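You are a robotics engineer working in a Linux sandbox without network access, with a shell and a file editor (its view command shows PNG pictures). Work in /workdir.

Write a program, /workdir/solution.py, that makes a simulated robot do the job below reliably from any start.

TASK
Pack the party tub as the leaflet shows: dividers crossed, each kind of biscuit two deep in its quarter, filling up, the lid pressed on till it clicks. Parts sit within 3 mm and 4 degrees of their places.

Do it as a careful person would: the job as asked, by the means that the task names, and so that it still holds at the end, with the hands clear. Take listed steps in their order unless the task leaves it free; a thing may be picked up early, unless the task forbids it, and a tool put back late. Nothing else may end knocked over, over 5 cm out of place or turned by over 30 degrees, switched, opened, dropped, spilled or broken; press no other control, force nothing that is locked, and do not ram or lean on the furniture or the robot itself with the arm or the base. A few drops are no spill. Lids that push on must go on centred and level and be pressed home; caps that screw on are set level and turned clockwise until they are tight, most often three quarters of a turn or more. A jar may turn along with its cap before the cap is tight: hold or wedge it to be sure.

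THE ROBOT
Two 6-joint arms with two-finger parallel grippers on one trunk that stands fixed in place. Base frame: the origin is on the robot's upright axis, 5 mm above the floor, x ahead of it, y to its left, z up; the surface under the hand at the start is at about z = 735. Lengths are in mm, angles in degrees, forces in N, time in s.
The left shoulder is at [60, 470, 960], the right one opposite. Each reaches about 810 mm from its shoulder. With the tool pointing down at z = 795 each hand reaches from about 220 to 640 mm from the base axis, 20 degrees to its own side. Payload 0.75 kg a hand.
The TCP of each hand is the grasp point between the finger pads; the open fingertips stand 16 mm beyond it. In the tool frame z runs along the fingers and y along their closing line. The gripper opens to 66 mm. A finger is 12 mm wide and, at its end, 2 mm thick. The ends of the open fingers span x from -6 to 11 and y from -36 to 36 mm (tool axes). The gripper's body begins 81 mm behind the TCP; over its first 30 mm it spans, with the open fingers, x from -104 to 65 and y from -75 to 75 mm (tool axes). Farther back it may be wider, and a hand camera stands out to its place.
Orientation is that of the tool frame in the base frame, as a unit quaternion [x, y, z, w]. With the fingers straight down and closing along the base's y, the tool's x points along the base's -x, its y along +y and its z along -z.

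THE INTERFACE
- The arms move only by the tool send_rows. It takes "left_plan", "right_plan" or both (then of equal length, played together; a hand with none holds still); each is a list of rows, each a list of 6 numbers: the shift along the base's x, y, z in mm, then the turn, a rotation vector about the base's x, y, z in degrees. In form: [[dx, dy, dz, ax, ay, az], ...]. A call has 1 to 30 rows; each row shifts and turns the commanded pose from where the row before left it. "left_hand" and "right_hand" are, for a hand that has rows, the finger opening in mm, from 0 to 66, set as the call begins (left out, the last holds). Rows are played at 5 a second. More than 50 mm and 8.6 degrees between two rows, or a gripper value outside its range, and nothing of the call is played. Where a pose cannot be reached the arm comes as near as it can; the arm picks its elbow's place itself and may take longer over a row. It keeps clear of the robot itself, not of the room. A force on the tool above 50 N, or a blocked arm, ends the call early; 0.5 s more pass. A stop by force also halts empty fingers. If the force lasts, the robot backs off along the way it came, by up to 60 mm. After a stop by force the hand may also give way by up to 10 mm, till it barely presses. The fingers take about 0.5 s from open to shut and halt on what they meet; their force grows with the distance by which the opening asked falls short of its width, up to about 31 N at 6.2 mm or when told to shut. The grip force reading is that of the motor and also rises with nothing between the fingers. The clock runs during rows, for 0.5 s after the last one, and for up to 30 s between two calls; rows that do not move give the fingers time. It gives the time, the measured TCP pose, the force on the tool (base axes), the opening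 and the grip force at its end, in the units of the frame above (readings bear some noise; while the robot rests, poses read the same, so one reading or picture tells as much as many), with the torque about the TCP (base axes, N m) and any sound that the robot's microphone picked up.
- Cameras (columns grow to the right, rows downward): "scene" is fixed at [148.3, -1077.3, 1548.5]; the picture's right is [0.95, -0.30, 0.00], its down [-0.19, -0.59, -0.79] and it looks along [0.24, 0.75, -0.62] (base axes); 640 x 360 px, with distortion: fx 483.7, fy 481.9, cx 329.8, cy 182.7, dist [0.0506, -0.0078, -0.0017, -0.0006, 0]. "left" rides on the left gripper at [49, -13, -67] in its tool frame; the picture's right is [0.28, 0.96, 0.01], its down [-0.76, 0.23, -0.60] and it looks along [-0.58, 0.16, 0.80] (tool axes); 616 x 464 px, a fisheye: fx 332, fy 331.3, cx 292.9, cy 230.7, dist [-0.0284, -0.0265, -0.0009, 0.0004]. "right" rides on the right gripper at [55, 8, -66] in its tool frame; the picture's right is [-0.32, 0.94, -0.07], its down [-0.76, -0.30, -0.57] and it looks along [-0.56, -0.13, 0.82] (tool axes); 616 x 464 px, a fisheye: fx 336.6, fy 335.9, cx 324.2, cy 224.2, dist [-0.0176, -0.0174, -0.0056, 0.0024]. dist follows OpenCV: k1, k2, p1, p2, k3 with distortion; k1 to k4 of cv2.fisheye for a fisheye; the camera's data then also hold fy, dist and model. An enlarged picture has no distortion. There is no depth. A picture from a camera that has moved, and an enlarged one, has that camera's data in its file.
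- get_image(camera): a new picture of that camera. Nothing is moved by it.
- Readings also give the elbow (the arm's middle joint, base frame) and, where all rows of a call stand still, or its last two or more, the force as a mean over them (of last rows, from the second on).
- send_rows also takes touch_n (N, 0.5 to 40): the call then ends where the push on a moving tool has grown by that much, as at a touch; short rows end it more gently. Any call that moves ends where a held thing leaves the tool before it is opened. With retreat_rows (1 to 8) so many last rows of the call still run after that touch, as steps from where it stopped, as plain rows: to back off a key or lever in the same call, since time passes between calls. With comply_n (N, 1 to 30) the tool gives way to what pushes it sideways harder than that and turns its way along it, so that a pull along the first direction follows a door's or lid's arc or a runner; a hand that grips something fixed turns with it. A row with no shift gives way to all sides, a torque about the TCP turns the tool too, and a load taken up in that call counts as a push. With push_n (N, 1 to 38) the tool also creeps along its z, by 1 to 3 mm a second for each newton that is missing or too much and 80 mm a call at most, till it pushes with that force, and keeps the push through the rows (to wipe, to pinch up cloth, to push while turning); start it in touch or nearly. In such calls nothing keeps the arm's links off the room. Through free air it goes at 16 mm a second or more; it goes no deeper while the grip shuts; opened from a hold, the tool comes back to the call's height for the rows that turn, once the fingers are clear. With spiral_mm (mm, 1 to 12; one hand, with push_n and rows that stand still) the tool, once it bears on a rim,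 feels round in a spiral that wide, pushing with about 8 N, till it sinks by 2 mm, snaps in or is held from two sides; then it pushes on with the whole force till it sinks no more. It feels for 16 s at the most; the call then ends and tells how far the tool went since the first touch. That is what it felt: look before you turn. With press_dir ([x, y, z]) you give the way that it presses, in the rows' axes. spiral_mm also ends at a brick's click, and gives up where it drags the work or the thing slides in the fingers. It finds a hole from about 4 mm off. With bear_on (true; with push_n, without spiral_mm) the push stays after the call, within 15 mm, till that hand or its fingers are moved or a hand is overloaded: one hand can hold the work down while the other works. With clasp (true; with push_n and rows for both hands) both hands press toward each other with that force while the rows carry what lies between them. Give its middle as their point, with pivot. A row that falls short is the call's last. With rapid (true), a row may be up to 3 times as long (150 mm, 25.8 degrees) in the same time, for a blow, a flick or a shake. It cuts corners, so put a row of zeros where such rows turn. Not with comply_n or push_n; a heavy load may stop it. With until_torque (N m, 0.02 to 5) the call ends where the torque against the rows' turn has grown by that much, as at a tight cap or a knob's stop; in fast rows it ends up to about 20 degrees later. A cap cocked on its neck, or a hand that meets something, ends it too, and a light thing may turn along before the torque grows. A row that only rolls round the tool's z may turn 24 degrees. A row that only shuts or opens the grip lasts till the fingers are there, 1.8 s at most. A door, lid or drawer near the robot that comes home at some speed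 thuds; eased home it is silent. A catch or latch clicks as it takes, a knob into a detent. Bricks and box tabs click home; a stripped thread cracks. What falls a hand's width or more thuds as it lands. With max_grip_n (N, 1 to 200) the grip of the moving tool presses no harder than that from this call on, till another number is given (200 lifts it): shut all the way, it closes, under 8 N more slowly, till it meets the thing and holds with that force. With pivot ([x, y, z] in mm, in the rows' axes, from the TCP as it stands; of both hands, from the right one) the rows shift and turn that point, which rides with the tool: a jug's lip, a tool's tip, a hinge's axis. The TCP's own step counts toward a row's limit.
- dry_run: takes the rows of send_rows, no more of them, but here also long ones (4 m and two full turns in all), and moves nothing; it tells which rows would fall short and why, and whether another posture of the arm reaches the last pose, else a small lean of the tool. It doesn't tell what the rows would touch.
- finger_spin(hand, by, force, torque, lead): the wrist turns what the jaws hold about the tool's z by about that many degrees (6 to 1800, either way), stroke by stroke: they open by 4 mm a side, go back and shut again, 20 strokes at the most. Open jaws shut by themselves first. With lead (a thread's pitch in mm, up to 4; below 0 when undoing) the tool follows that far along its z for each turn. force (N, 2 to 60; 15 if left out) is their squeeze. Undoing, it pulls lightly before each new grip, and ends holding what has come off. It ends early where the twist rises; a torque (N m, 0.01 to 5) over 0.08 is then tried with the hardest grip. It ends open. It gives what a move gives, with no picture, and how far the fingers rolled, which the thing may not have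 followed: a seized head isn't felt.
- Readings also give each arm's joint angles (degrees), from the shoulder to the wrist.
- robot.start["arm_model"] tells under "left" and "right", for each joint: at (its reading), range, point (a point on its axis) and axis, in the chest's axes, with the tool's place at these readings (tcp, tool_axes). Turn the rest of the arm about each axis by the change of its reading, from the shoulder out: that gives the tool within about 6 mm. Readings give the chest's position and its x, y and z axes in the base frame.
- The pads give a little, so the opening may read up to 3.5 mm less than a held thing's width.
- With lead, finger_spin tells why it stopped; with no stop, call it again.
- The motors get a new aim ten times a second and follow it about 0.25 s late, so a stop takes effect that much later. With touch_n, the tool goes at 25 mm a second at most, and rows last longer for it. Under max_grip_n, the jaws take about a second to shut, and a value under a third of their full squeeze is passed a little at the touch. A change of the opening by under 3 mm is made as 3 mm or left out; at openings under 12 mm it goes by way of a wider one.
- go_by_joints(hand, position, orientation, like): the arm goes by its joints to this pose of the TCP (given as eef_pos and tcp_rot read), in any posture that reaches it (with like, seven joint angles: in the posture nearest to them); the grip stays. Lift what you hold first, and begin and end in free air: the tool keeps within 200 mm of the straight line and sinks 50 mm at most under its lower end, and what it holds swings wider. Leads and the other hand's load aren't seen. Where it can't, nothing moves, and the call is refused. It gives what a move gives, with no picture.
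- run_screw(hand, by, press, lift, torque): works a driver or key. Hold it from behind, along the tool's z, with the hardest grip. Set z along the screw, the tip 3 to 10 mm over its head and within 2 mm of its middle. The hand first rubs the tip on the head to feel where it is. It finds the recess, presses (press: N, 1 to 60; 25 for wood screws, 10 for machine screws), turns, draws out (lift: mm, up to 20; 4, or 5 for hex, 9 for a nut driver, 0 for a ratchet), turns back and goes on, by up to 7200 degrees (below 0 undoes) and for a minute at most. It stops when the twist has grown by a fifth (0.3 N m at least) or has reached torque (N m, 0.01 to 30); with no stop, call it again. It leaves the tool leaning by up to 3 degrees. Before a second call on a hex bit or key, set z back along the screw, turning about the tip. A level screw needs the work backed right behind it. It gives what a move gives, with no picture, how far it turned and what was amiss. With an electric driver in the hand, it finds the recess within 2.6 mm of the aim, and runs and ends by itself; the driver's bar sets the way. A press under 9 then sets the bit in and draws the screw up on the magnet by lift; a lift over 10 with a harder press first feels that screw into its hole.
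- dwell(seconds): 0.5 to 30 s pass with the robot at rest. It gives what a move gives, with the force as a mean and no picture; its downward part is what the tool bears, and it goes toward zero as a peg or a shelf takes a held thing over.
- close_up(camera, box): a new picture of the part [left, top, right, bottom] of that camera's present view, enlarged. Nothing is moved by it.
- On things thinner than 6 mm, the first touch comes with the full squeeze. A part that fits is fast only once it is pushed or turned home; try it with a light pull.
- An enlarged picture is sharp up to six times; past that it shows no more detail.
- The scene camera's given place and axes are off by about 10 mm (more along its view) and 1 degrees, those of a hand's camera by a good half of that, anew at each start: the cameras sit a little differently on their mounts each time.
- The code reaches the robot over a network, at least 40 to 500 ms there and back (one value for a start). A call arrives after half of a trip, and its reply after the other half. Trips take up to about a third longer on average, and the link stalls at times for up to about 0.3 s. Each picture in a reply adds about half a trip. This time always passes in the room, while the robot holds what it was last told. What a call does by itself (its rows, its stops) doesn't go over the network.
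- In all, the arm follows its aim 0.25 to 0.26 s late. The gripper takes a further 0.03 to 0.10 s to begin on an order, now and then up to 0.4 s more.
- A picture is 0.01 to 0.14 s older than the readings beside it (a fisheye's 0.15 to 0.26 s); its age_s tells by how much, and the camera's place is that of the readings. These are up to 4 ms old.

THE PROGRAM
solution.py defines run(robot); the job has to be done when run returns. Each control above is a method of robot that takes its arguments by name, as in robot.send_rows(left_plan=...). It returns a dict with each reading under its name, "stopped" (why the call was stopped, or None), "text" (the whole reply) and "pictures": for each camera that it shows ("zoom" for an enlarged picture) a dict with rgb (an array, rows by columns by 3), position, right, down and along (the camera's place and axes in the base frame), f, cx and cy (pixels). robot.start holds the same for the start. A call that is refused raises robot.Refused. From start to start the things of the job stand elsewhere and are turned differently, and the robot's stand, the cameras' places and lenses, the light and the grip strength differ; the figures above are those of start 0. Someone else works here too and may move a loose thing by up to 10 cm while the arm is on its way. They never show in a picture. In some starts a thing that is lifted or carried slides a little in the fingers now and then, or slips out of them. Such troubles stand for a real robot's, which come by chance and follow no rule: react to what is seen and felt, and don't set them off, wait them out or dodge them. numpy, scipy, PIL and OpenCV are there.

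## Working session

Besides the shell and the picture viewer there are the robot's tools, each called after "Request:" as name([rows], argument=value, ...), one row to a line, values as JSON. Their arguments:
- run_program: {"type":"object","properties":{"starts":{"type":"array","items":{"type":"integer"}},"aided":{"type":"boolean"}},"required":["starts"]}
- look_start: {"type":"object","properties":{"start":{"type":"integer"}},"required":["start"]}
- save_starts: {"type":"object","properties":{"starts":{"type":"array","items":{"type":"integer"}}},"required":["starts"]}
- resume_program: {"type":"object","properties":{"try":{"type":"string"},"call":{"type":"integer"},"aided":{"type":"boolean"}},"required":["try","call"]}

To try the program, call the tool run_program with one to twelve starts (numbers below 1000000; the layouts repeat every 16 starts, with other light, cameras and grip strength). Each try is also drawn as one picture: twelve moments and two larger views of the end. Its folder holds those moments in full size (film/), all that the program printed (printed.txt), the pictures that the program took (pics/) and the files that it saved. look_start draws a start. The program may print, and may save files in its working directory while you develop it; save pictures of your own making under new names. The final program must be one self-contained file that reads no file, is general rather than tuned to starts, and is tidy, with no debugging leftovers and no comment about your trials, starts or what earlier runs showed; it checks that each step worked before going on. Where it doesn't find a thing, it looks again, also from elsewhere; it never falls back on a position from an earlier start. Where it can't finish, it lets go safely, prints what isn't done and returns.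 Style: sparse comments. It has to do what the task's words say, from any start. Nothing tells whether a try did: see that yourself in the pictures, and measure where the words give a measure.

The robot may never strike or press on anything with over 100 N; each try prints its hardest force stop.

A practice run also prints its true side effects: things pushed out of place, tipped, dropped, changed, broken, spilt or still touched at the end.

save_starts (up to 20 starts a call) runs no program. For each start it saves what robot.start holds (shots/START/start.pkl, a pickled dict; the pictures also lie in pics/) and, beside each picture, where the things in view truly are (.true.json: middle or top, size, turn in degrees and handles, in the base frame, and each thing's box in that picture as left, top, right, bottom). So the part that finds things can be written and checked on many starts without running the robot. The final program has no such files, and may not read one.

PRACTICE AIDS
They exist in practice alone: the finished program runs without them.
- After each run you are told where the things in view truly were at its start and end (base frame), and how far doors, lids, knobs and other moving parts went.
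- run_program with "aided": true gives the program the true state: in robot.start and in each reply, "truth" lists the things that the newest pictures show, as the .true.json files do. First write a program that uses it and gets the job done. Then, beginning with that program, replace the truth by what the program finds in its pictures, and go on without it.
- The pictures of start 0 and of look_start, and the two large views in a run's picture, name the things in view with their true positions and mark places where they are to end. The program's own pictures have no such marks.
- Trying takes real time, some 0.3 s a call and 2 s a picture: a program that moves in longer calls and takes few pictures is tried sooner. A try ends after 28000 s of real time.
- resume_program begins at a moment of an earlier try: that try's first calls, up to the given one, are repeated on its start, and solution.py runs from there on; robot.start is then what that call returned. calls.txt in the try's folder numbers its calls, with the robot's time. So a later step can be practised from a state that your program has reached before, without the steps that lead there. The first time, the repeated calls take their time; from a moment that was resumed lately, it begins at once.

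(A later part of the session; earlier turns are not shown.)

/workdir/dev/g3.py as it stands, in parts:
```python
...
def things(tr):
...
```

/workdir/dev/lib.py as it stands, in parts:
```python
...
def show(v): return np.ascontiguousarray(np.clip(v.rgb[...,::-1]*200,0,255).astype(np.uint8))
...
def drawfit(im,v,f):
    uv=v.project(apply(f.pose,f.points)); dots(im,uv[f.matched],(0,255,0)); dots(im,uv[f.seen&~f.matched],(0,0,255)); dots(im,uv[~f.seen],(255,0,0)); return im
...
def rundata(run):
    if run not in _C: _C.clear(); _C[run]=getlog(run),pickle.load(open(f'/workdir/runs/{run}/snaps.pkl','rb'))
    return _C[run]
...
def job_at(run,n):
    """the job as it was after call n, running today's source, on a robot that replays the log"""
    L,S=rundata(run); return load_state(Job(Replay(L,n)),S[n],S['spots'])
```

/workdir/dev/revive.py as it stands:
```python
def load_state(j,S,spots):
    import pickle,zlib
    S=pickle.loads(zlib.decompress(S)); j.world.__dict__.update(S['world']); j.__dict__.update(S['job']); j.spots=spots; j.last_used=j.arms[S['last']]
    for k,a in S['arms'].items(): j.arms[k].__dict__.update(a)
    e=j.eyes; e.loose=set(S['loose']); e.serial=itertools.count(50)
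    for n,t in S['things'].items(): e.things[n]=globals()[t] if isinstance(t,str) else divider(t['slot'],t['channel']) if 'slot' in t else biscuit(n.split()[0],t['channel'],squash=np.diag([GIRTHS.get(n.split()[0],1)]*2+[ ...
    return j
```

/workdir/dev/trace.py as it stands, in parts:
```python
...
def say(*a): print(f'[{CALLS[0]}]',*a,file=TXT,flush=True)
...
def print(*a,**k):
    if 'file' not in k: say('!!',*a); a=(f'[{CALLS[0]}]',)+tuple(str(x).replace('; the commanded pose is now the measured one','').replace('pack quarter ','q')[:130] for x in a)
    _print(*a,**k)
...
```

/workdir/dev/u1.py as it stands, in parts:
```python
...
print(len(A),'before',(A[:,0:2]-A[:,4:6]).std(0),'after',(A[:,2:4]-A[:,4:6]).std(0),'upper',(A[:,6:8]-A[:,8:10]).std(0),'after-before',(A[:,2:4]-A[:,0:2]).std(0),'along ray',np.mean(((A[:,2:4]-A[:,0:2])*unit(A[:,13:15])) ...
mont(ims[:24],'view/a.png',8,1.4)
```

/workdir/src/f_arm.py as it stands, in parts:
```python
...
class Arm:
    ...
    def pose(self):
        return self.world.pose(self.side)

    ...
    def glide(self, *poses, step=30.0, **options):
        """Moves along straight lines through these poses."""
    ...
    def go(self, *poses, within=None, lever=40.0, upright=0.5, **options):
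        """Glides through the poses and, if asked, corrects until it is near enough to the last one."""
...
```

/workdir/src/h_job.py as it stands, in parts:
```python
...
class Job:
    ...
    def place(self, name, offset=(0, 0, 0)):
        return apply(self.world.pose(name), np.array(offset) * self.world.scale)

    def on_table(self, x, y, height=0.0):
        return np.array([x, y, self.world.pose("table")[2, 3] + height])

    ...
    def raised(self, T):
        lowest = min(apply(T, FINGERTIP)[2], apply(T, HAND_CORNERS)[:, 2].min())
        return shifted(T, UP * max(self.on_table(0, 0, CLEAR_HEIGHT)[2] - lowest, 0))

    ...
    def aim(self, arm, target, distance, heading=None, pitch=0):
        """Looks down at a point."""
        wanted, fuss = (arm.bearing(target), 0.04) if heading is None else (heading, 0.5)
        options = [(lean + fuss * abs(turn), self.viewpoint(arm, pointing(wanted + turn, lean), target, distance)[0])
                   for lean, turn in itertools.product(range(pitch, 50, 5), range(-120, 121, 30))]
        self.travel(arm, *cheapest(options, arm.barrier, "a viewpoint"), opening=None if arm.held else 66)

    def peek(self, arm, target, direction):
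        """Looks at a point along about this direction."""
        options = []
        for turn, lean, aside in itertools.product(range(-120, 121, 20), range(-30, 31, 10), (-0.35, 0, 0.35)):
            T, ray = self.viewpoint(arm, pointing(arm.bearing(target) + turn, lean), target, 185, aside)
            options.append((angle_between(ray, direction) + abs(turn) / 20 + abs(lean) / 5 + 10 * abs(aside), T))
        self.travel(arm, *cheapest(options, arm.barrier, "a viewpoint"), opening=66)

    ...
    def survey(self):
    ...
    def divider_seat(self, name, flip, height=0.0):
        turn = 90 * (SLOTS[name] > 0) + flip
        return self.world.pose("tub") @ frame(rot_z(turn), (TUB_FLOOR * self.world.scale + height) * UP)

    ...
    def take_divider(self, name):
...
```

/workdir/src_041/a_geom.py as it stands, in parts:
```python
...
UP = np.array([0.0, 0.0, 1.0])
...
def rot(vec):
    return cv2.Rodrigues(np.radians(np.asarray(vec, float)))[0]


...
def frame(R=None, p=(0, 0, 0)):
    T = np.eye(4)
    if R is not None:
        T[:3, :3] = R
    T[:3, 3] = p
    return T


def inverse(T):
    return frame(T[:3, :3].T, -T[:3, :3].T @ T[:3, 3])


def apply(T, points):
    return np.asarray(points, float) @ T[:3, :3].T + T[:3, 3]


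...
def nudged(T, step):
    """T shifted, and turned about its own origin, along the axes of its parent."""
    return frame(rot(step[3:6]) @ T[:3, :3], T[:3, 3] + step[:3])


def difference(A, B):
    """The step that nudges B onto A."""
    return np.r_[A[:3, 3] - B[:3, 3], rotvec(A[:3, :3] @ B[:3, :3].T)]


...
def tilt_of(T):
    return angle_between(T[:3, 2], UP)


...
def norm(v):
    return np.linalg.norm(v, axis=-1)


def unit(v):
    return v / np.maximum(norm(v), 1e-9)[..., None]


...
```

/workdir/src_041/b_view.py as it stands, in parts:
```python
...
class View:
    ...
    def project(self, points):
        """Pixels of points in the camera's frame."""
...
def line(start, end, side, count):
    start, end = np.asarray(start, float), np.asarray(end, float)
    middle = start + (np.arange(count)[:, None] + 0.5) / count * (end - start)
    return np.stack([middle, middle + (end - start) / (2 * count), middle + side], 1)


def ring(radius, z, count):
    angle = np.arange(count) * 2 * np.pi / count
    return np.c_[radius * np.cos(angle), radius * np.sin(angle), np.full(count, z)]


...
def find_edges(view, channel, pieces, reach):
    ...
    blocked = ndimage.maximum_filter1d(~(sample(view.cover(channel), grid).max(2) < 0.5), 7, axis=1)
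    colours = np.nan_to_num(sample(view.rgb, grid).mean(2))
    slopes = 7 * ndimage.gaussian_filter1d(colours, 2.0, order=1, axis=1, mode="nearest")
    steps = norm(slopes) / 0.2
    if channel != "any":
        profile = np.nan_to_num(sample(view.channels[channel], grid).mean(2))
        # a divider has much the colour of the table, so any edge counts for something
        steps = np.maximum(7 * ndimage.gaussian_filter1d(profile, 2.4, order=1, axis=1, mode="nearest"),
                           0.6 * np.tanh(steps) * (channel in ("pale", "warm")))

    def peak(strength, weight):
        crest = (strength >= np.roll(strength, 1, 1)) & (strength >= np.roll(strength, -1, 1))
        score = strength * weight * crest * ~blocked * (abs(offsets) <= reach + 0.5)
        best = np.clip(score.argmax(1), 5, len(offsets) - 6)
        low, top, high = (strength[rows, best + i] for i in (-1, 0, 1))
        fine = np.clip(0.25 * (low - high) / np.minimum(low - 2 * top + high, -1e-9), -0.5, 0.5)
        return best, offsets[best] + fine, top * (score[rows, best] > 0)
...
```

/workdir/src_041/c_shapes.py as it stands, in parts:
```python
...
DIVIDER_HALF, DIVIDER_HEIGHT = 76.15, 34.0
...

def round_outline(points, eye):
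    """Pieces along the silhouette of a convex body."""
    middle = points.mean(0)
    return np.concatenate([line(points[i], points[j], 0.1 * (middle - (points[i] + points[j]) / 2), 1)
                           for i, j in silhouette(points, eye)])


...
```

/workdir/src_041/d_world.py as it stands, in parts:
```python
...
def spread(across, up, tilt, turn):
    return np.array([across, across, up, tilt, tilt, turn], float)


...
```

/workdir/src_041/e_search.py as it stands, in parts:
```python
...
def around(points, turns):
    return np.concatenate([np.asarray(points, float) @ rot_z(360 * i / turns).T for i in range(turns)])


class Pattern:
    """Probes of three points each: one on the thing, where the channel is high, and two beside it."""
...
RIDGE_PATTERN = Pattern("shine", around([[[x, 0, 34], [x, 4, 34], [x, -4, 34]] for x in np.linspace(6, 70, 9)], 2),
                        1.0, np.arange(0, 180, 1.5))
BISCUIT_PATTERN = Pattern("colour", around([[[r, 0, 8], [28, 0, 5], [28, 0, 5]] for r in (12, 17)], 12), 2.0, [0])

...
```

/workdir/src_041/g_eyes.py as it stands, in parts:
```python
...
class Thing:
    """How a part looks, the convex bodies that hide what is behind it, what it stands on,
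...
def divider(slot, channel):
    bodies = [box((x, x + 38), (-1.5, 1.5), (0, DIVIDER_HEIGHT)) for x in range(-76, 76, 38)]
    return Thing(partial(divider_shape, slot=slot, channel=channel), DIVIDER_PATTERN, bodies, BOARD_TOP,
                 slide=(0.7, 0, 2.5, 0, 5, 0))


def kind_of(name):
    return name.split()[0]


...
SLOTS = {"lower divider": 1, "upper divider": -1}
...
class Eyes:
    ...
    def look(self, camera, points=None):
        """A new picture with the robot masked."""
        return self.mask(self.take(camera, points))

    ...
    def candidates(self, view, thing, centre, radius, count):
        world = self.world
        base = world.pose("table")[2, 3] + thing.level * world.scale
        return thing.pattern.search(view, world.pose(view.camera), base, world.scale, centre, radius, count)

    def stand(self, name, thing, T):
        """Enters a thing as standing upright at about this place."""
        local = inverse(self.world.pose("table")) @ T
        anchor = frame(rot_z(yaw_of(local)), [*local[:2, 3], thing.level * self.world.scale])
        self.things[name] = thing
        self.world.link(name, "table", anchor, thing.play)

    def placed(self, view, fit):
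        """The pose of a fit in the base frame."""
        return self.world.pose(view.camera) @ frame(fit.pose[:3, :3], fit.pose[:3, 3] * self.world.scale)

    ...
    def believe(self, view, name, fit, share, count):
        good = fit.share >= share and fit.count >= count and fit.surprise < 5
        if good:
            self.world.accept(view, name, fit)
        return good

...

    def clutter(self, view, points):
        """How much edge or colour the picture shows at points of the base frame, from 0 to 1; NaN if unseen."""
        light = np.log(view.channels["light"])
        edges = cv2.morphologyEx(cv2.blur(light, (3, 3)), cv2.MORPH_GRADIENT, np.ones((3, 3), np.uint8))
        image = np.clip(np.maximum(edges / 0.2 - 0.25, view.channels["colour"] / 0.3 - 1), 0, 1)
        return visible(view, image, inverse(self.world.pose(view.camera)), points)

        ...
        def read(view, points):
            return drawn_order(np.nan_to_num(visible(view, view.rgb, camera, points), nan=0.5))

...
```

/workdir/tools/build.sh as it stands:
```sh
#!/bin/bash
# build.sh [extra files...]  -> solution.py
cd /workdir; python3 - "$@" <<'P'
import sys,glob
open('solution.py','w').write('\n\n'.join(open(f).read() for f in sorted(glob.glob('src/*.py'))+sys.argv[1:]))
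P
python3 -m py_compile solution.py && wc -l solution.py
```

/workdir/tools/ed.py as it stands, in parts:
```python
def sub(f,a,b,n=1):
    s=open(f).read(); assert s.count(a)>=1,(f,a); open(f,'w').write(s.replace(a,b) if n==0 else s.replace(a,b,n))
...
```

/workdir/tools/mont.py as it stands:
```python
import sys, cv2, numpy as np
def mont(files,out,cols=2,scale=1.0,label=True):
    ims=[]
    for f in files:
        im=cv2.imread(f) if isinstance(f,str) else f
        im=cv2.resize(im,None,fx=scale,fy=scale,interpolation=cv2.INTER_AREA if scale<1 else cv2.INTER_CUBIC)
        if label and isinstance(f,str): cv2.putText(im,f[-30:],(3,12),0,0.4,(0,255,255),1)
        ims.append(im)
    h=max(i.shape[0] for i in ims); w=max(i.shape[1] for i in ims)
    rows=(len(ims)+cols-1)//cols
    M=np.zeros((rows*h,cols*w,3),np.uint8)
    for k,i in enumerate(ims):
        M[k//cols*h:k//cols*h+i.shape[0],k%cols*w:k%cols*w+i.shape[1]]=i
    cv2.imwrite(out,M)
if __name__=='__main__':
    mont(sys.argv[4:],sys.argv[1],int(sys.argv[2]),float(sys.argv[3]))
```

```bash
cd /workdir && cat > dev/x.py <<'E'
def run(robot):
    job=Job(robot); job.survey(); arm=job.right; w=job.world
    rng=np.random.default_rng(int(abs(robot.start['left_eef_pos'][0])*1000))
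    for name in SLOTS:
        try: job.take_divider(name)
        except Failed as p: print(p); break
        A=job.raised(arm.pose); B=job.raised(job.divider_seat(name,job.flip,60)@inverse(w.pose(name,'right'))); t=rng.uniform(0,1)
        arm.go(nudged(A,difference(B,A)*t)); where=job.on_table(*job.place(name)[:2],15)
        arm.held=None; arm.glide(B,opening=12)
        job.aim(arm,where,300,0,-10); job.eyes.look('right')
        D=[d for d in TRUTH['now'] if d['name']=='tub divider']
        if not D: continue
        d=min(D,key=lambda d:norm(np.array(d['centre'])-where)); c=np.array(d['centre']); say('FALLEN',name,f'{t:.2f}',where,c,d['yaw'],d['tilt'],d['foot_top_z'])
        job.aim(arm,c,230,0,-10); job.eyes.look('right')
        for s in ring(0.5,-1,2)[:, [1,0,2]]:
            job.peek(arm,c,unit(s)); job.eyes.look('right')
E
tools/build.sh dev/x.py dev/trace.py
```

```text
2467 solution.py
```

Request:
run_program(starts=[100,101,102,103,104,105,106,107], aided=true)

```text
start 100: the program ran to its end; ended at 125 s after 65 calls; force stops 0; side effects: none; picture: runs/043_start100/film.png
truly, at the start (base frame, mm): party tub middle [422.0, -43.0, 761.0], turned -99.0 degrees; tub divider middle [411.0, -379.0, 763.0], turned -166.0 degrees; tub divider middle [423.0, -417.0, 763.0], turned -168.0 degrees; chocolate biscuit middle [423.0, 273.0, 749.0], turned -60.0 degrees; chocolate biscuit middle [352.0, 113.0, 749.0], turned -87.0 degrees; pandan biscuit middle [360.0, 262.0, 749.0], turned -174.0 degrees; pandan biscuit middle [435.0, 133.0, 749.0], turned -25.0 degrees; strawberry biscuit middle [354.0, 178.0, 749.0], turned 18.0 degrees; strawberry biscuit middle [459.0, 323.0, 749.0], turned 61.0 degrees; butter biscuit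 middle [426.0, 186.0, 749.0], turned 48.0 degrees; butter biscuit middle [365.0, 317.0, 749.0], turned -104.0 degrees; tub lid middle [388.0, -271.0, 762.0], turned 23.0 degrees; biscuit tray middle [403.0, 224.0, 744.0], turned -91.0 degrees; lid board middle [394.0, -314.0, 748.0], turned -76.0 degrees; lower bearing block middle [543.0, 363.0, 748.0], turned -88.0 degrees; lower bearing block middle [475.0, 448.0, 748.0], turned -47.0 degrees
truly, at the end (base frame, mm): party tub middle [422.0, -43.0, 761.0], turned -99.0 degrees; tub divider middle [442.0, -360.0, 759.0], turned -142.0 degrees; tub divider middle [421.0, -301.0, 759.0], turned -174.0 degrees; chocolate biscuit middle [423.0, 273.0, 749.0], turned -60.0 degrees; chocolate biscuit middle [352.0, 113.0, 749.0], turned -87.0 degrees; pandan biscuit middle [360.0, 262.0, 749.0], turned -174.0 degrees; pandan biscuit middle [435.0, 133.0, 749.0], turned -25.0 degrees; strawberry biscuit middle [354.0, 178.0, 749.0], turned 18.0 degrees; strawberry biscuit middle [459.0, 323.0, 749.0], turned 61.0 degrees; butter biscuit middle [426.0, 186.0, 749.0], turned 48.0 degrees; butter biscuit middle [365.0, 317.0, 749.0], turned -104.0 degrees; tub lid middle [388.0, -272.0, 762.0], turned 23.0 degrees; lid board middle [394.0, -314.0, 748.0], turned -76.0 degrees; lower bearing block middle [475.0, 448.0, 748.0], turned -47.0 degrees; middle bearing block middle [569.0, 430.0, 760.0], turned -115.0 degrees; lower bearing block middle [543.0, 363.0, 748.0], turned -88.0 degrees

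start 101: the program ran to its end; ended at 151 s after 67 calls; force stops 0; side effects: none; picture: runs/043_start101/film.png
truly, at the start (base frame, mm): party tub middle [420.0, -34.0, 763.0], turned -67.0 degrees; tub divider middle [434.0, -371.0, 764.0], turned -173.0 degrees; tub divider middle [434.0, -406.0, 764.0], turned -167.0 degrees; pandan biscuit middle [316.0, 181.0, 750.0], turned -135.0 degrees; pandan biscuit middle [292.0, 311.0, 750.0], turned 0.0 degrees; chocolate biscuit middle [249.0, 150.0, 750.0], turned -97.0 degrees; chocolate biscuit middle [319.0, 115.0, 750.0], turned -175.0 degrees; strawberry biscuit middle [233.0, 303.0, 750.0], turned -80.0 degrees; strawberry biscuit middle [309.0, 250.0, 750.0], turned -175.0 degrees; butter biscuit middle [263.0, 99.0, 750.0], turned 115.0 degrees; butter biscuit middle [247.0, 220.0, 750.0], turned 111.0 degrees; tub lid middle [439.0, -258.0, 763.0], turned -80.0 degrees; middle bearing block middle [471.0, 316.0, 762.0], turned -137.0 degrees; biscuit tray middle [281.0, 198.0, 746.0], turned -82.0 degrees; lower bearing block middle [395.0, 375.0, 750.0], turned -31.0 degrees; upper bearing block middle [514.0, 382.0, 761.0], turned -131.0 degrees
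truly, at the end (base frame, mm): party tub middle [420.0, -34.0, 763.0], turned -67.0 degrees; tub divider middle [433.0, -205.0, 759.0], turned -122.0 degrees; tub divider middle [416.0, -171.0, 776.0], turned 108.0 degrees; pandan biscuit middle [316.0, 181.0, 750.0], turned -135.0 degrees; pandan biscuit middle [292.0, 311.0, 750.0], turned 0.0 degrees; chocolate biscuit middle [249.0, 150.0, 750.0], turned -97.0 degrees; chocolate biscuit middle [319.0, 115.0, 750.0], turned -175.0 degrees; strawberry biscuit middle [233.0, 303.0, 750.0], turned -80.0 degrees; strawberry biscuit middle [309.0, 250.0, 750.0], turned -175.0 degrees; butter biscuit middle [263.0, 99.0, 750.0], turned 115.0 degrees; butter biscuit middle [247.0, 220.0, 750.0], turned 111.0 degrees; tub lid middle [439.0, -259.0, 763.0], turned -80.0 degrees; lid board middle [427.0, -306.0, 750.0], turned -83.0 degrees; lower bearing block middle [404.0, 459.0, 750.0], turned -81.0 degrees; lower bearing block middle [395.0, 375.0, 750.0], turned -31.0 degrees; middle bearing block middle [477.0, 454.0, 762.0], turned -78.0 degrees

start 102: the program ran to its end; ended at 119 s after 68 calls; force stops 0; side effects: tub divider was dropped, not set down; picture: runs/043_start102/film.png
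truly, at the start (base frame, mm): party tub middle [327.0, -246.0, 772.0], turned -103.0 degrees; tub divider middle [329.0, -576.0, 773.0], turned 175.0 degrees; tub divider middle [314.0, -642.0, 773.0], turned 176.0 degrees; chocolate biscuit middle [385.0, -40.0, 759.0], turned 8.0 degrees; chocolate biscuit middle [453.0, 95.0, 759.0], turned 71.0 degrees; pandan biscuit middle [350.0, 49.0, 759.0], turned 5.0 degrees; pandan biscuit middle [337.0, -5.0, 759.0], turned 95.0 degrees; strawberry biscuit middle [439.0, 16.0, 759.0], turned -44.0 degrees; strawberry biscuit middle [360.0, -95.0, 759.0], turned -62.0 degrees; butter biscuit middle [309.0, -81.0, 759.0], turned 61.0 degrees; butter biscuit middle [385.0, 108.0, 759.0], turned 94.0 degrees; tub lid middle [354.0, -449.0, 772.0], turned -92.0 degrees; biscuit tray middle [378.0, 11.0, 754.0], turned -108.0 degrees; lower bearing block middle [553.0, 123.0, 758.0], turned -103.0 degrees; party tub leaflet middle [671.0, -335.0, 882.0], turned -98.0 degrees; lower bearing block middle [535.0, 175.0, 758.0], turned -96.0 degrees
truly, at the end (base frame, mm): party tub middle [327.0, -246.0, 772.0], turned -103.0 degrees; tub divider middle [324.0, -399.0, 783.0], turned -140.0 degrees; tub divider middle [326.0, -339.0, 766.0], turned 169.0 degrees; chocolate biscuit middle [385.0, -40.0, 759.0], turned 8.0 degrees; chocolate biscuit middle [453.0, 95.0, 759.0], turned 71.0 degrees; pandan biscuit middle [350.0, 49.0, 759.0], turned 5.0 degrees; pandan biscuit middle [337.0, -5.0, 759.0], turned 95.0 degrees; strawberry biscuit middle [439.0, 16.0, 759.0], turned -44.0 degrees; strawberry biscuit middle [360.0, -95.0, 759.0], turned -62.0 degrees; butter biscuit middle [309.0, -81.0, 759.0], turned 61.0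 degrees; butter biscuit middle [385.0, 108.0, 759.0], turned 94.0 degrees; tub lid middle [354.0, -449.0, 772.0], turned -92.0 degrees; lid board middle [335.0, -509.0, 759.0], turned -95.0 degrees; party tub leaflet middle [671.0, -335.0, 882.0], turned -98.0 degrees; biscuit tray middle [378.0, 11.0, 754.0], turned -108.0 degrees; handwheel roller middle [633.0, 602.0, 783.0], turned -78.0 degrees

start 103: the program ran to its end; ended at 135 s after 71 calls; force stops 0; side effects: none; picture: runs/043_start103/film.png
truly, at the start (base frame, mm): party tub middle [374.0, -251.0, 769.0], turned -99.0 degrees; tub divider middle [292.0, -584.0, 770.0], turned 180.0 degrees; tub divider middle [301.0, -615.0, 770.0], turned 172.0 degrees; pandan biscuit middle [314.0, 183.0, 756.0], turned -94.0 degrees; pandan biscuit middle [366.0, 27.0, 756.0], turned 0.0 degrees; chocolate biscuit middle [302.0, -23.0, 756.0], turned 72.0 degrees; chocolate biscuit middle [304.0, 127.0, 756.0], turned 37.0 degrees; strawberry biscuit middle [302.0, 36.0, 756.0], turned 152.0 degrees; strawberry biscuit middle [379.0, -41.0, 756.0], turned -111.0 degrees; butter biscuit middle [363.0, 202.0, 756.0], turned 7.0 degrees; butter biscuit middle [388.0, 87.0, 756.0], turned 157.0 degrees; tub lid middle [292.0, -463.0, 769.0], turned -161.0 degrees; biscuit tray middle [335.0, 72.0, 752.0], turned -90.0 degrees; lower bearing block middle [484.0, 176.0, 756.0], turned -102.0 degrees; lower bearing block middle [410.0, 283.0, 756.0], turned -80.0 degrees; middle bearing block middle [543.0, 129.0, 768.0], turned -116.0 degrees
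truly, at the end (base frame, mm): party tub middle [374.0, -251.0, 769.0], turned -98.0 degrees; tub divider middle [352.0, -391.0, 764.0], turned -144.0 degrees; tub divider middle [423.0, -383.0, 755.0], turned 142.0 degrees; pandan biscuit middle [314.0, 183.0, 756.0], turned -94.0 degrees; pandan biscuit middle [366.0, 27.0, 756.0], turned 0.0 degrees; chocolate biscuit middle [302.0, -23.0, 756.0], turned 72.0 degrees; chocolate biscuit middle [304.0, 127.0, 756.0], turned 37.0 degrees; strawberry biscuit middle [302.0, 36.0, 756.0], turned 152.0 degrees; strawberry biscuit middle [379.0, -41.0, 756.0], turned -111.0 degrees; butter biscuit middle [363.0, 202.0, 756.0], turned 7.0 degrees; butter biscuit middle [388.0, 87.0, 756.0], turned 157.0 degrees; tub lid middle [292.0, -463.0, 769.0], turned -161.0 degrees; lid board middle [292.0, -519.0, 756.0], turned -90.0 degrees; handwheel roller middle [451.0, 652.0, 785.0], turned -93.0 degrees; lower bearing block middle [410.0, 283.0, 756.0], turned -80.0 degrees; roller rest middle [498.0, 665.0, 767.0], turned -93.0 degrees

start 104: the program ran to its end; ended at 118 s after 65 calls; force stops 0; side effects: tub divider was dropped, not set down; picture: runs/043_start104/film.png
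truly, at the start (base frame, mm): party tub middle [472.0, -197.0, 766.0], turned -72.0 degrees; tub divider middle [500.0, -559.0, 767.0], turned 158.0 degrees; tub divider middle [494.0, -627.0, 767.0], turned -178.0 degrees; pandan biscuit middle [355.0, -45.0, 752.0], turned -145.0 degrees; pandan biscuit middle [404.0, 99.0, 752.0], turned -150.0 degrees; chocolate biscuit middle [329.0, 151.0, 752.0], turned -147.0 degrees; chocolate biscuit middle [415.0, 191.0, 752.0], turned 60.0 degrees; strawberry biscuit middle [339.0, 88.0, 752.0], turned 22.0 degrees; strawberry biscuit middle [335.0, 17.0, 752.0], turned 159.0 degrees; butter biscuit middle [425.0, 45.0, 752.0], turned -148.0 degrees; butter biscuit middle [421.0, -45.0, 752.0], turned 81.0 degrees; tub lid middle [477.0, -420.0, 766.0], turned 97.0 degrees; biscuit tray middle [387.0, 68.0, 746.0], turned -85.0 degrees; lower bearing block middle [515.0, 206.0, 750.0], turned -60.0 degrees; lower bearing block middle [496.0, 262.0, 750.0], turned -95.0 degrees; middle bearing block middle [580.0, 178.0, 762.0], turned -49.0 degrees
truly, at the end (base frame, mm): party tub middle [472.0, -197.0, 766.0], turned -73.0 degrees; tub divider middle [483.0, -367.0, 762.0], turned -139.0 degrees; tub divider middle [477.0, -303.0, 748.0], turned -163.0 degrees; pandan biscuit middle [355.0, -45.0, 752.0], turned -145.0 degrees; pandan biscuit middle [404.0, 99.0, 752.0], turned -150.0 degrees; chocolate biscuit middle [329.0, 151.0, 752.0], turned -147.0 degrees; chocolate biscuit middle [415.0, 191.0, 752.0], turned 60.0 degrees; strawberry biscuit middle [339.0, 88.0, 752.0], turned 22.0 degrees; strawberry biscuit middle [335.0, 17.0, 752.0], turned 159.0 degrees; butter biscuit middle [425.0, 45.0, 752.0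], turned -148.0 degrees; butter biscuit middle [421.0, -45.0, 752.0], turned 81.0 degrees; tub lid middle [477.0, -420.0, 766.0], turned 97.0 degrees; lid board middle [487.0, -480.0, 752.0], turned -85.0 degrees; handwheel roller middle [479.0, 668.0, 777.0], turned -70.0 degrees; lower bearing block middle [496.0, 262.0, 750.0], turned -95.0 degrees; biscuit tray middle [387.0, 68.0, 746.0], turned -85.0 degrees

start 105: the program ran to its end; ended at 136 s after 71 calls; force stops 0; side effects: tub divider was dropped, not set down; picture: runs/043_start105/film.png
truly, at the start (base frame, mm): party tub middle [402.0, -206.0, 764.0], turned -97.0 degrees; tub divider middle [371.0, -567.0, 766.0], turned 152.0 degrees; tub divider middle [324.0, -623.0, 766.0], turned 147.0 degrees; pandan biscuit middle [329.0, 52.0, 751.0], turned 169.0 degrees; pandan biscuit middle [407.0, 26.0, 751.0], turned -172.0 degrees; chocolate biscuit middle [412.0, 161.0, 751.0], turned -118.0 degrees; chocolate biscuit middle [391.0, 99.0, 751.0], turned -76.0 degrees; strawberry biscuit middle [315.0, -16.0, 751.0], turned -77.0 degrees; strawberry biscuit middle [390.0, -29.0, 751.0], turned -101.0 degrees; butter biscuit middle [351.0, 172.0, 751.0], turned -87.0 degrees; butter biscuit middle [338.0, 115.0, 751.0], turned 59.0 degrees; tub lid middle [405.0, -463.0, 765.0], turned -25.0 degrees; biscuit tray middle [364.0, 70.0, 746.0], turned -97.0 degrees; lower bearing block middle [542.0, 215.0, 750.0], turned -114.0 degrees; lower bearing block middle [519.0, 293.0, 750.0], turned -41.0 degrees; middle bearing block middle [577.0, 158.0, 761.0], turned -87.0 degrees
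truly, at the end (base frame, mm): party tub middle [402.0, -206.0, 764.0], turned -97.0 degrees; tub divider middle [370.0, -203.0, 746.0], turned -119.0 degrees; tub divider middle [342.0, -511.0, 760.0], turned 155.0 degrees; pandan biscuit middle [329.0, 52.0, 751.0], turned 169.0 degrees; pandan biscuit middle [407.0, 26.0, 751.0], turned -172.0 degrees; chocolate biscuit middle [412.0, 161.0, 751.0], turned -118.0 degrees; chocolate biscuit middle [391.0, 99.0, 751.0], turned -76.0 degrees; strawberry biscuit middle [315.0, -16.0, 751.0], turned -77.0 degrees; strawberry biscuit middle [390.0, -29.0, 751.0], turned -101.0 degrees; butter biscuit middle [351.0, 172.0, 751.0], turned -87.0 degrees; butter biscuit middle [338.0, 115.0, 751.0], turned 59.0 degrees; tub lid middle [405.0, -463.0, 765.0], turned -25.0 degrees; lid board middle [404.0, -506.0, 751.0], turned -118.0 degrees; handwheel roller middle [514.0, 632.0, 776.0], turned -40.0 degrees; lower bearing block middle [519.0, 293.0, 750.0], turned -41.0 degrees; roller rest middle [532.0, 674.0, 760.0], turned -40.0 degrees

start 106: the program ran to its end; ended at 126 s after 68 calls; force stops 0; side effects: tub divider was dropped, not set down; picture: runs/043_start106/film.png
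truly, at the start (base frame, mm): party tub middle [405.0, -177.0, 767.0], turned -68.0 degrees; tub divider middle [460.0, -527.0, 768.0], turned -173.0 degrees; tub divider middle [467.0, -584.0, 768.0], turned 167.0 degrees; chocolate biscuit middle [280.0, 111.0, 753.0], turned -124.0 degrees; chocolate biscuit middle [374.0, -3.0, 753.0], turned -167.0 degrees; pandan biscuit middle [266.0, 195.0, 753.0], turned -110.0 degrees; pandan biscuit middle [311.0, -30.0, 753.0], turned -75.0 degrees; strawberry biscuit middle [354.0, 109.0, 753.0], turned 92.0 degrees; strawberry biscuit middle [300.0, 41.0, 753.0], turned 76.0 degrees; butter biscuit middle [346.0, 188.0, 753.0], turned -106.0 degrees; butter biscuit middle [365.0, 51.0, 753.0], turned -74.0 degrees; tub lid middle [426.0, -407.0, 767.0], turned -80.0 degrees; biscuit tray middle [318.0, 83.0, 748.0], turned -82.0 degrees; lower bearing block middle [433.0, 232.0, 751.0], turned -122.0 degrees; middle bearing block middle [518.0, 249.0, 763.0], turned -80.0 degrees; lid board middle [451.0, -455.0, 753.0], turned -83.0 degrees
truly, at the end (base frame, mm): party tub middle [405.0, -177.0, 767.0], turned -68.0 degrees; tub divider middle [444.0, -442.0, 779.0], turned -146.0 degrees; tub divider middle [444.0, -523.0, 765.0], turned 170.0 degrees; chocolate biscuit middle [280.0, 111.0, 753.0], turned -124.0 degrees; chocolate biscuit middle [374.0, -3.0, 753.0], turned -167.0 degrees; pandan biscuit middle [266.0, 195.0, 753.0], turned -110.0 degrees; pandan biscuit middle [311.0, -30.0, 753.0], turned -75.0 degrees; strawberry biscuit middle [354.0, 109.0, 753.0], turned 92.0 degrees; strawberry biscuit middle [300.0, 41.0, 753.0], turned 76.0 degrees; butter biscuit middle [346.0, 188.0, 753.0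], turned -106.0 degrees; butter biscuit middle [365.0, 51.0, 753.0], turned -74.0 degrees; tub lid middle [426.0, -407.0, 767.0], turned -80.0 degrees; lid board middle [451.0, -455.0, 753.0], turned -83.0 degrees; lower bearing block middle [434.0, 358.0, 751.0], turned -56.0 degrees; upper bearing block middle [530.0, 378.0, 762.0], turned -117.0 degrees; middle bearing block middle [507.0, 315.0, 763.0], turned -39.0 degrees

start 107: the program ran to its end; ended at 114 s after 64 calls; force stops 0; side effects: none; picture: runs/043_start107/film.png
truly, at the start (base frame, mm): party tub middle [352.0, -269.0, 760.0], turned 170.0 degrees; tub divider middle [315.0, -572.0, 762.0], turned 176.0 degrees; tub divider middle [303.0, -637.0, 762.0], turned 175.0 degrees; chocolate biscuit middle [322.0, 148.0, 747.0], turned -97.0 degrees; chocolate biscuit middle [409.0, 38.0, 747.0], turned -176.0 degrees; pandan biscuit middle [422.0, 129.0, 747.0], turned -43.0 degrees; pandan biscuit middle [374.0, -83.0, 747.0], turned 98.0 degrees; strawberry biscuit middle [295.0, -66.0, 747.0], turned -103.0 degrees; strawberry biscuit middle [344.0, 62.0, 747.0], turned 175.0 degrees; butter biscuit middle [327.0, -14.0, 747.0], turned 141.0 degrees; butter biscuit middle [383.0, -9.0, 747.0], turned 35.0 degrees; tub lid middle [326.0, -450.0, 761.0], turned 84.0 degrees; biscuit tray middle [355.0, 31.0, 742.0], turned -102.0 degrees; lid board middle [314.0, -516.0, 747.0], turned -95.0 degrees; party tub leaflet middle [778.0, -327.0, 870.0], turned -107.0 degrees; lower bearing block middle [537.0, 198.0, 746.0], turned -79.0 degrees
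truly, at the end (base frame, mm): party tub middle [352.0, -269.0, 760.0], turned 170.0 degrees; tub divider middle [354.0, -398.0, 772.0], turned -149.0 degrees; tub divider middle [347.0, -293.0, 758.0], turned 170.0 degrees; chocolate biscuit middle [322.0, 148.0, 747.0], turned -97.0 degrees; chocolate biscuit middle [409.0, 38.0, 747.0], turned -176.0 degrees; pandan biscuit middle [422.0, 129.0, 747.0], turned -43.0 degrees; pandan biscuit middle [374.0, -83.0, 747.0], turned 98.0 degrees; strawberry biscuit middle [295.0, -66.0, 747.0], turned -103.0 degrees; strawberry biscuit middle [344.0, 62.0, 747.0], turned 175.0 degrees; butter biscuit middle [327.0, -14.0, 747.0], turned 141.0 degrees; butter biscuit middle [383.0, -9.0, 747.0], turned 35.0 degrees; tub lid middle [326.0, -450.0, 761.0], turned 84.0 degrees; biscuit tray middle [355.0, 31.0, 742.0], turned -102.0 degrees; lid board middle [314.0, -516.0, 747.0], turned -95.0 degrees; handwheel roller middle [610.0, 618.0, 772.0], turned -71.0 degrees; lower bearing block middle [543.0, 252.0, 746.0], turned -72.0 degrees
```

```bash
cd /workdir
cat > dev/f0.py <<'E'
exec(open('/workdir/dev/lib.py').read())
import re
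def cases():
    for st in range(100,108):
        run=f'043_start{st}'; L,S=rundata(run)
        for m in re.finditer(r'\[(\d+)\] FALLEN (\w+ \w+) (\S+) \[(.*?)\] \[(.*?)\] (\S+) (\S+) (.*)',open(f'/workdir/runs/{run}/trace.txt').read()):
            n=int(m[1]); ns=[i for i in range(n,len(L)) if L[i][0]=='get_image'][:4]
            yield run,m[2],ns,np.array(m[4].split(),float),np.array(m[5].split(),float),float(m[6]),float(m[7])
E
python3 - <<'E'
exec(open('/workdir/dev/f0.py').read())
ims=[]
for run,name,ns,where,c,yaw,tilt in cases():
    j=job_at(run,ns[1]-1); v=j.eyes.look('right'); u=v.project(apply(inverse(j.world.pose(v.camera)),c))
    im=cv2.getRectSubPix(show(v),(330,280),(float(u[0]),max(float(u[1]),140))); cv2.putText(im,f'{run[-3:]} {ns[0]} t{tilt:.0f}',(4,270),0,.6,(255,0,0),2); ims.append(im); print(run[-3:],ns,tilt,end='; ')
mont(ims,'view/a.png',4,1.1)
E
```

```text
100 [35, 37, 39, 41] 87.0; 100 [59, 61, 63, 65] 87.0; 101 [35, 37, 39, 41] 0.0; 101 [61, 63, 65, 67] 91.0; 102 [37, 39, 41, 43] 1.0; 102 [62, 64, 66, 68] 180.0; 103 [38, 40, 42, 44] 93.0; 103 [65, 67, 69, 71] 94.0; 104 [36, 38, 40, 42] 0.0; 104 [59, 61, 63, 65] 99.0; 105 [37, 39, 41, 43] 90.0; 105 [65, 67, 69, 71] 90.0; 106 [38, 40, 42, 44] 0.0; 106 [62, 64, 66, 68] 90.0; 107 [35, 37, 39, 41] 101.0; 107 [58, 60, 62, 64] 180.0; 
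```

View /workdir/view/a.png

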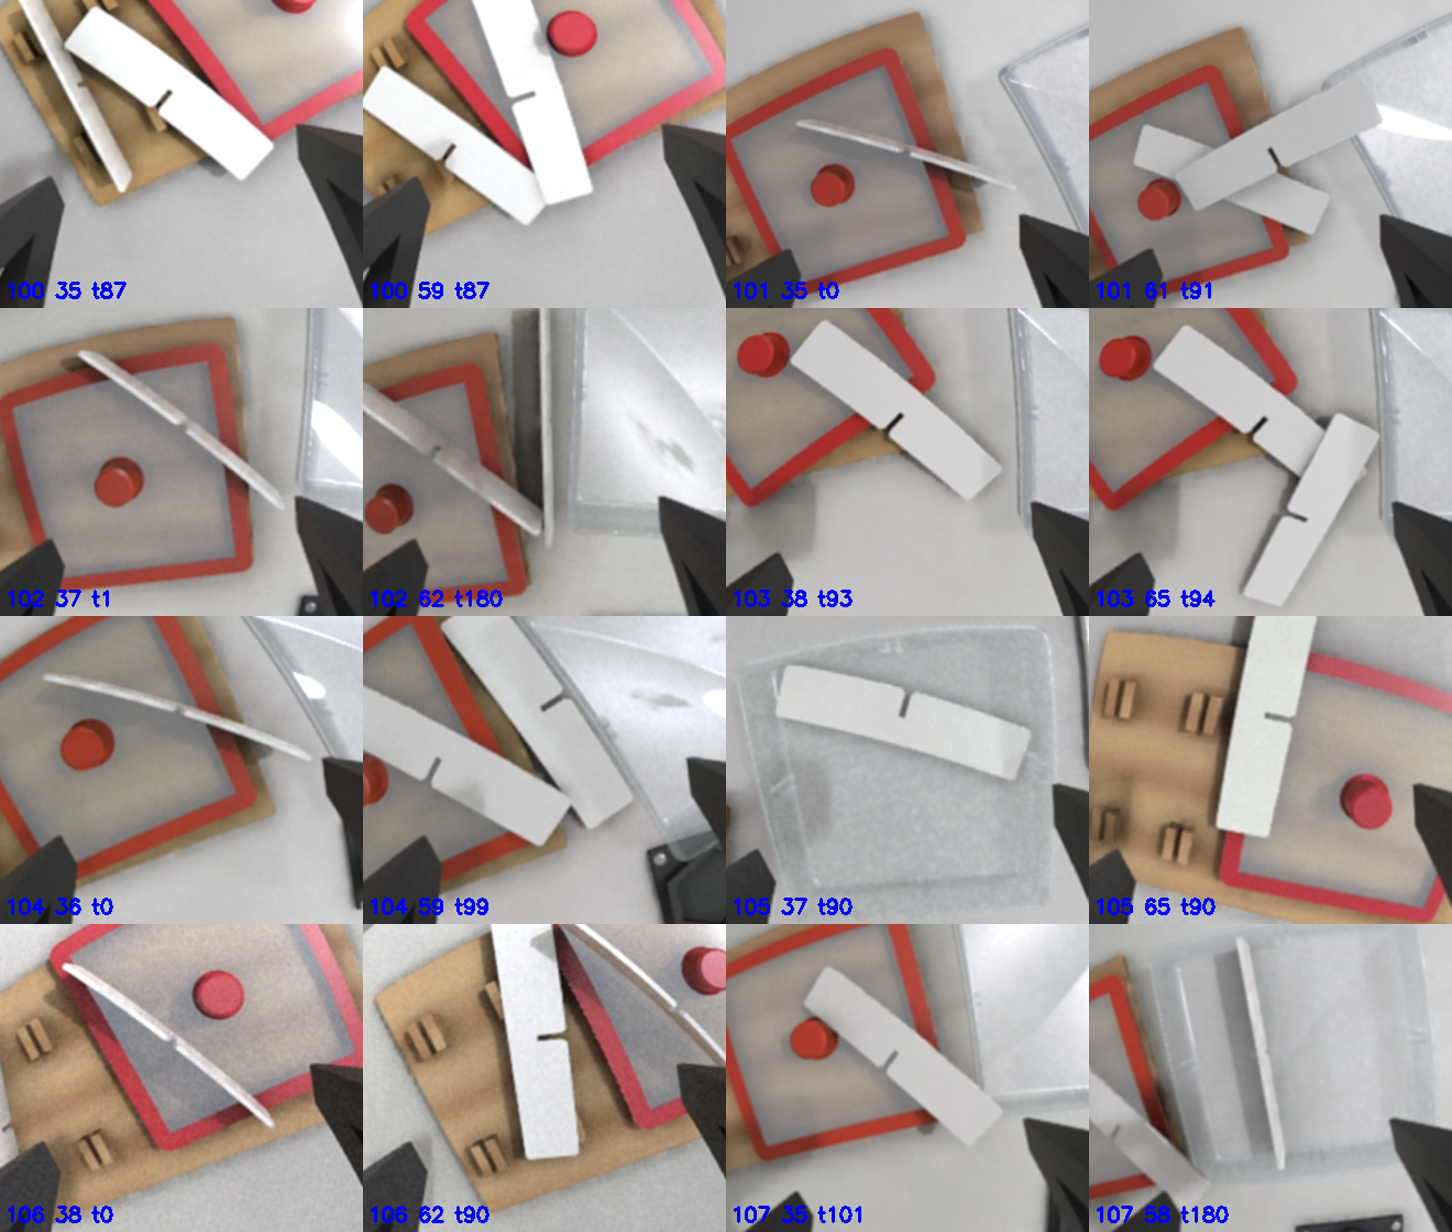

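```bash
cd /workdir && sed -n '/^def slot_scores/,/^def [a-z]*_[a-z]*(rgb\|^class/p' src/e_search.py | head -30; grep -n "^def " src/a_geom.py | cut -c1-70 | tr '\n' ' '; sed -n '/^def upright_on/,/^def /p' src/a_geom.py | head -8
```

```text
def slot_scores(view, T):
    """For a divider known only by its long edges: {slot: (score, shift of its middle along it)}."""
    along = np.arange(-140, 140.1, 0.5)
    face = np.copysign(1.5, inverse(T)[1, 3])

    def profile(channel, y, z):
        points = np.c_[along, np.full(len(along), y), np.full(len(along), z)]
        values = ndimage.convolve1d(visible(view, view.channels[channel], T, points), np.ones(3) / 3)
        return lambda shift: np.roll(values, -int(round(2 * shift)))

    def vote(values, most):
        return np.clip(np.nan_to_num(values) / most, 0, 1)

    def gap(channel, y, z, most):
        at = profile(channel, y, z)
        return vote(np.minimum(at(-5), at(5)) - at(0), most)

    top = profile("light", 0, DIVIDER_HEIGHT)
    ends = sum(vote(top(s * (DIVIDER_HALF - 3)) - top(s * (DIVIDER_HALF + 3)), 0.3) for s in (-1, 1))
    slots = {1: gap("pale", -face / 2, DIVIDER_HEIGHT, 0.4) + gap("light", 0, DIVIDER_HEIGHT, 0.4),
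             -1: gap("pale", face, 3, 0.4) + gap("pale", face, 9, 0.4)}
    scores = {slot: ndimage.gaussian_filter1d(ends / 2 + slots[slot] - slots[-slot] / 2, 2) * (abs(along) < 55)
              for slot in slots}
    return {slot: (score.max(), along[score.argmax()]) for slot, score in scores.items()}


def drawn_order(sheet):
    """Finds four different biscuits drawn round a point of a flattened leaflet: score, kinds, (row, column)."""
    hue, strength = hue_of(sheet)
    paper = ndimage.uniform_filter(ndimage.maximum_filter(sheet.min(2), 31), 31)
19:def rot(vec): 23:def rotvec(R): 27:def rot_y(angle): 32:def rot_z(angle): 37:def upright_on(normal): 43:def frame(R=None, p=(0, 0, 0)): 51:def inverse(T): 55:def apply(T, points): 59:def shifted(T, shift): 63:def nudged(T, step): 68:def difference(A, B): 73:def yaw_of(T): 77:def tilt_of(T): 81:def wrap(angle, period=360.0): 85:def norm(v): 89:def unit(v): 93:def angle_between(a, b): 97:def ramp(values, zero, one): def upright_on(normal):
    """A turn whose z is this normal."""
    across = unit(np.cross(np.eye(3)[np.argmin(abs(normal))], normal))
    return np.c_[across, np.cross(normal, across), normal]


def frame(R=None, p=(0, 0, 0)):
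```

```bash
cd /workdir && python3 - <<'E'
import sys; sys.path.insert(0,'tools')
from ed import *
sub('src/c_shapes.py','def round_outline(','''def flat_divider_shape(eye, slot):
    h, end, face = DIVIDER_HEIGHT, DIVIDER_HALF, np.copysign(1.5, eye[1])
    half = np.r_[line([5, face, 0], [end - 6, face, 0], UP, 7), line([5, face, h], [end - 6, face, h], -UP, 7),
                 line([end, face, 5], [end, face, h - 5], [-1, 0, 0], 5),
                 line([1.7, face, 17 + slot], [1.7, face, 17 + 13 * slot], [1, 0, 0], 3)]
    return [("shine", np.r_[half, half * [-1, 1, 1]], 0.2)]


def round_outline(''')
sub('src/b_view.py','(channel in ("pale", "warm"))','(channel in ("pale", "warm", "shine"))')
sub('src/e_search.py','BISCUIT_PATTERN =','''FLAT_PATTERN = Pattern("shine", around([[[x, 11, 0], [x, 23, 0], [x, 23, 0]] for x in np.linspace(-63, 63, 10)]
                                       + [[[69, y, 0], [83, y, 0], [83, y, 0]] for y in (-9, 0, 9)], 2),
                       2.0, range(0, 180, 4), (0.95, 1.0, 1.05))
BISCUIT_PATTERN =''')
f='src/g_eyes.py'
sub(f,'''def kind_of(name):''','''def fallen_dividers(slot):
    """The ways in which a divider lands: how it then looks, and its pose from where its pattern is found."""
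    upright, flat = divider(slot, "any"), Thing(partial(flat_divider_shape, slot=slot), FLAT_PATTERN, [], 18.0, (14, 12))
    upright.pattern, upright.play = RIDGE_PATTERN, spread(25, 8, 2, 10)
    return [(upright, [frame(p=(x, 0, z)) for x in (-16, -8, 0, 8, 16) for z in (-6, 2, 10)]),
            (flat, [frame(rot([90 * side, 0, 0]), (0, side * DIVIDER_HEIGHT / 2, 0)) for side in (-1, 1)])]


def kind_of(name):''')
sub(f,'''    def clutter(''','''    def spot_divider(self, view, name):
        """Enters a divider that has fallen, flat or upright, near where it was. Tells whether the picture shows it."""
        world, where, options = self.world, self.world.pose(name)[:3, 3], []
        for thing, poses in fallen_dividers(SLOTS[name]):
            for (_, T), pose in itertools.product(self.candidates(view, thing, where, 140, 3), poses):
                link = "table", inverse(world.pose("table")) @ T @ pose, thing.play
                world.link("trial", *link)
                options.append((world.fit(view, "trial", thing.shape, reach=7.0), thing, link))
        fit, thing, link = max(options, key=lambda option: option[0].support / (option[0].seen.sum() + 10))
        if fit.share < 0.75 or fit.count < 28:
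            return False
        self.things[name] = thing
        world.link(name, *link)
        return self.believe(view, name, fit, 0, 0)

    def clutter(''')
E
cat > dev/f1.py <<'E'
exec(open('/workdir/dev/f0.py').read())
import time
np.set_printoptions(precision=0)
ims=[]
for i,(run,name,ns,where,c,yaw,tilt) in enumerate(cases()):
    if i%2!=int(sys.argv[1]): continue
    out=[]
    for n in ns:
        j=job_at(run,n-1); w=j.world; e=j.eyes; v=e.look('right'); e.stand(name,divider(SLOTS[name],'pale'),frame(p=where))
        F=[]; f0=w.fit; w.fit=lambda *a,**k:(F.append(f0(*a,**k)),F[-1])[1]
        t=time.time(); ok=e.spot_divider(v,name); t=time.time()-t
        f=max(F,key=lambda f:f.support/(f.seen.sum()+10)); P=e.placed(v,f); mid=apply(P,17*w.scale*UP)
        d=min([d for d in j.eyes.robot.truth if d['name']=='tub divider'],key=lambda d:norm(mid-d['centre']))
        out.append(f"{'ok' if ok else 'NO'} {f.count}/{f.seen.sum()} {str(mid-d['centre']).replace('.','').replace('  ',' ')} t{tilt_of(P):.0f}/{d['tilt'] if SLOTS[name]>0 else 180-d['tilt']}{' OTHER'*int(norm(c-d['centre'])>25)}")
        u=v.project(apply(inverse(w.pose(v.camera)),c)); im=cv2.getRectSubPix(drawfit(show(v),v,f),(330,280),(float(u[0]),max(float(u[1]),140))); cv2.putText(im,f'{run[-3:]} {n}',(4,270),0,.6,(255,0,0),2); cv2.imwrite(f'/tmp/f_{run[-3:]}_{n}.png',im)
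    print(run[-3:],ns[0],' | '.join(out))
print(t)
E
export OMP_NUM_THREADS=1 OPENBLAS_NUM_THREADS=1; (python3 dev/f1.py 0 > /tmp/a.txt 2>&1 & python3 dev/f1.py 1 > /tmp/b.txt 2>&1; wait); cat /tmp/a.txt /tmp/b.txt
```

```text
100 35 ok 44/44 [-3 -6 -4] t81/87 | ok 44/44 [-4 -6 -5] t80/87 | ok 38/38 [-4 -5 -4] t88/87 | ok 41/41 [-4 -5 -4] t85/87
101 35 ok 47/50 [ 0 0 -5] t0/0 | ok 35/36 [ -8 -23 -17] t6/0 | ok 50/52 [-0 -0 -1] t1/0 | NO 34/34 [ -3 -26 -15] t17/0
102 37 ok 52/54 [ 6 -0 -4] t0/1 | ok 52/54 [ 6 1 -2] t1/1 | NO 34/34 [ 7 15 -13] t17/1 | ok 56/60 [ 6 1 -1] t0/1
103 38 ok 44/44 [-1 -3 -4] t91/93 | ok 44/44 [-1 -3 -4] t90/93 | ok 41/42 [-2 -3 -3] t93/93 | ok 44/44 [-2 -2 -3] t92/93
104 36 ok 34/36 [-6 -0 -7] t1/0 | ok 33/36 [ -3  2 -17] t2/0 | ok 49/49 [-6 2 -6] t0/0 | ok 45/49 [-7 1 -5] t1/0
105 37 ok 44/44 [-2 -3 -0] t93/90 | ok 44/44 [-2 -3 -0] t89/90 | ok 29/35 [-1 -1 -2] t90/90 | ok 34/35 [-2 5 14] t76/90
106 38 ok 51/54 [ -2 -5 -11] t1/0 | ok 48/50 [ -2 -5 -12] t1/0 | ok 57/60 [ -3 -2 -11] t1/0 | ok 58/60 [-3 -5 -9] t0/0
107 35 ok 44/44 [-5 -4 -4] t96/101 | ok 44/44 [-5 -5 -4] t97/101 | ok 42/44 [-5 -4 -3] t99/101 | ok 41/44 [-6 -3 -3] t97/101
1.9653377532958984
100 59 ok 42/44 [-3 -7 -4] t97/93 OTHER | ok 42/44 [-3 -6 -4] t95/93 OTHER | ok 44/44 [-3 -5 -4] t93/93 | ok 42/44 [-3 -5 -4] t94/93
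101 61 ok 41/44 [-1 -1 -2] t87/89 | ok 38/44 [-0 -1 -2] t87/89 | ok 44/44 [-0 -0 -0] t89/89 | ok 40/44 [-1 1 -0] t89/89
102 62 ok 51/56 [ 6 -0 -1] t1/180 OTHER | ok 29/29 [ 2 2 7] t1/0 | ok 52/56 [ 6 1 -1] t0/0 | ok 43/56 [ 21  3  7] t2/0
103 65 ok 44/44 [ 0 -2 -3] t102/102 OTHER | ok 44/44 [-0 -2 -3] t101/102 OTHER | ok 39/44 [-1 -3 -3] t99/102 OTHER | ok 44/44 [-1 -1 -2] t102/102 OTHER
104 59 ok 43/44 [-6 -1 -4] t82/81 | ok 44/44 [-6 0 -3] t92/90 OTHER | ok 41/44 [-5 0 -3] t81/81 | ok 44/44 [-6 -0 -3] t81/81
105 65 ok 44/44 [-5 -2 0] t83/90 | ok 36/36 [-6 -2 1] t89/90 | ok 41/43 [-5 -2 -1] t91/90 | ok 39/39 [-5 -2 -0] t89/90
106 62 ok 44/44 [-2 -4 -9] t84/90 | ok 38/38 [-2 -4 -7] t89/90 | ok 44/44 [-2 -3 -8] t91/90 | ok 44/44 [-3 -4 -8] t88/90
107 58 ok 32/32 [ 2 -6 -4] t0/0 | ok 32/32 [-6 -3 -1] t0/0 | ok 54/56 [-3 -3 -4] t1/0 | ok 52/56 [-4 -4 -3] t1/0
2.10148549079895
```

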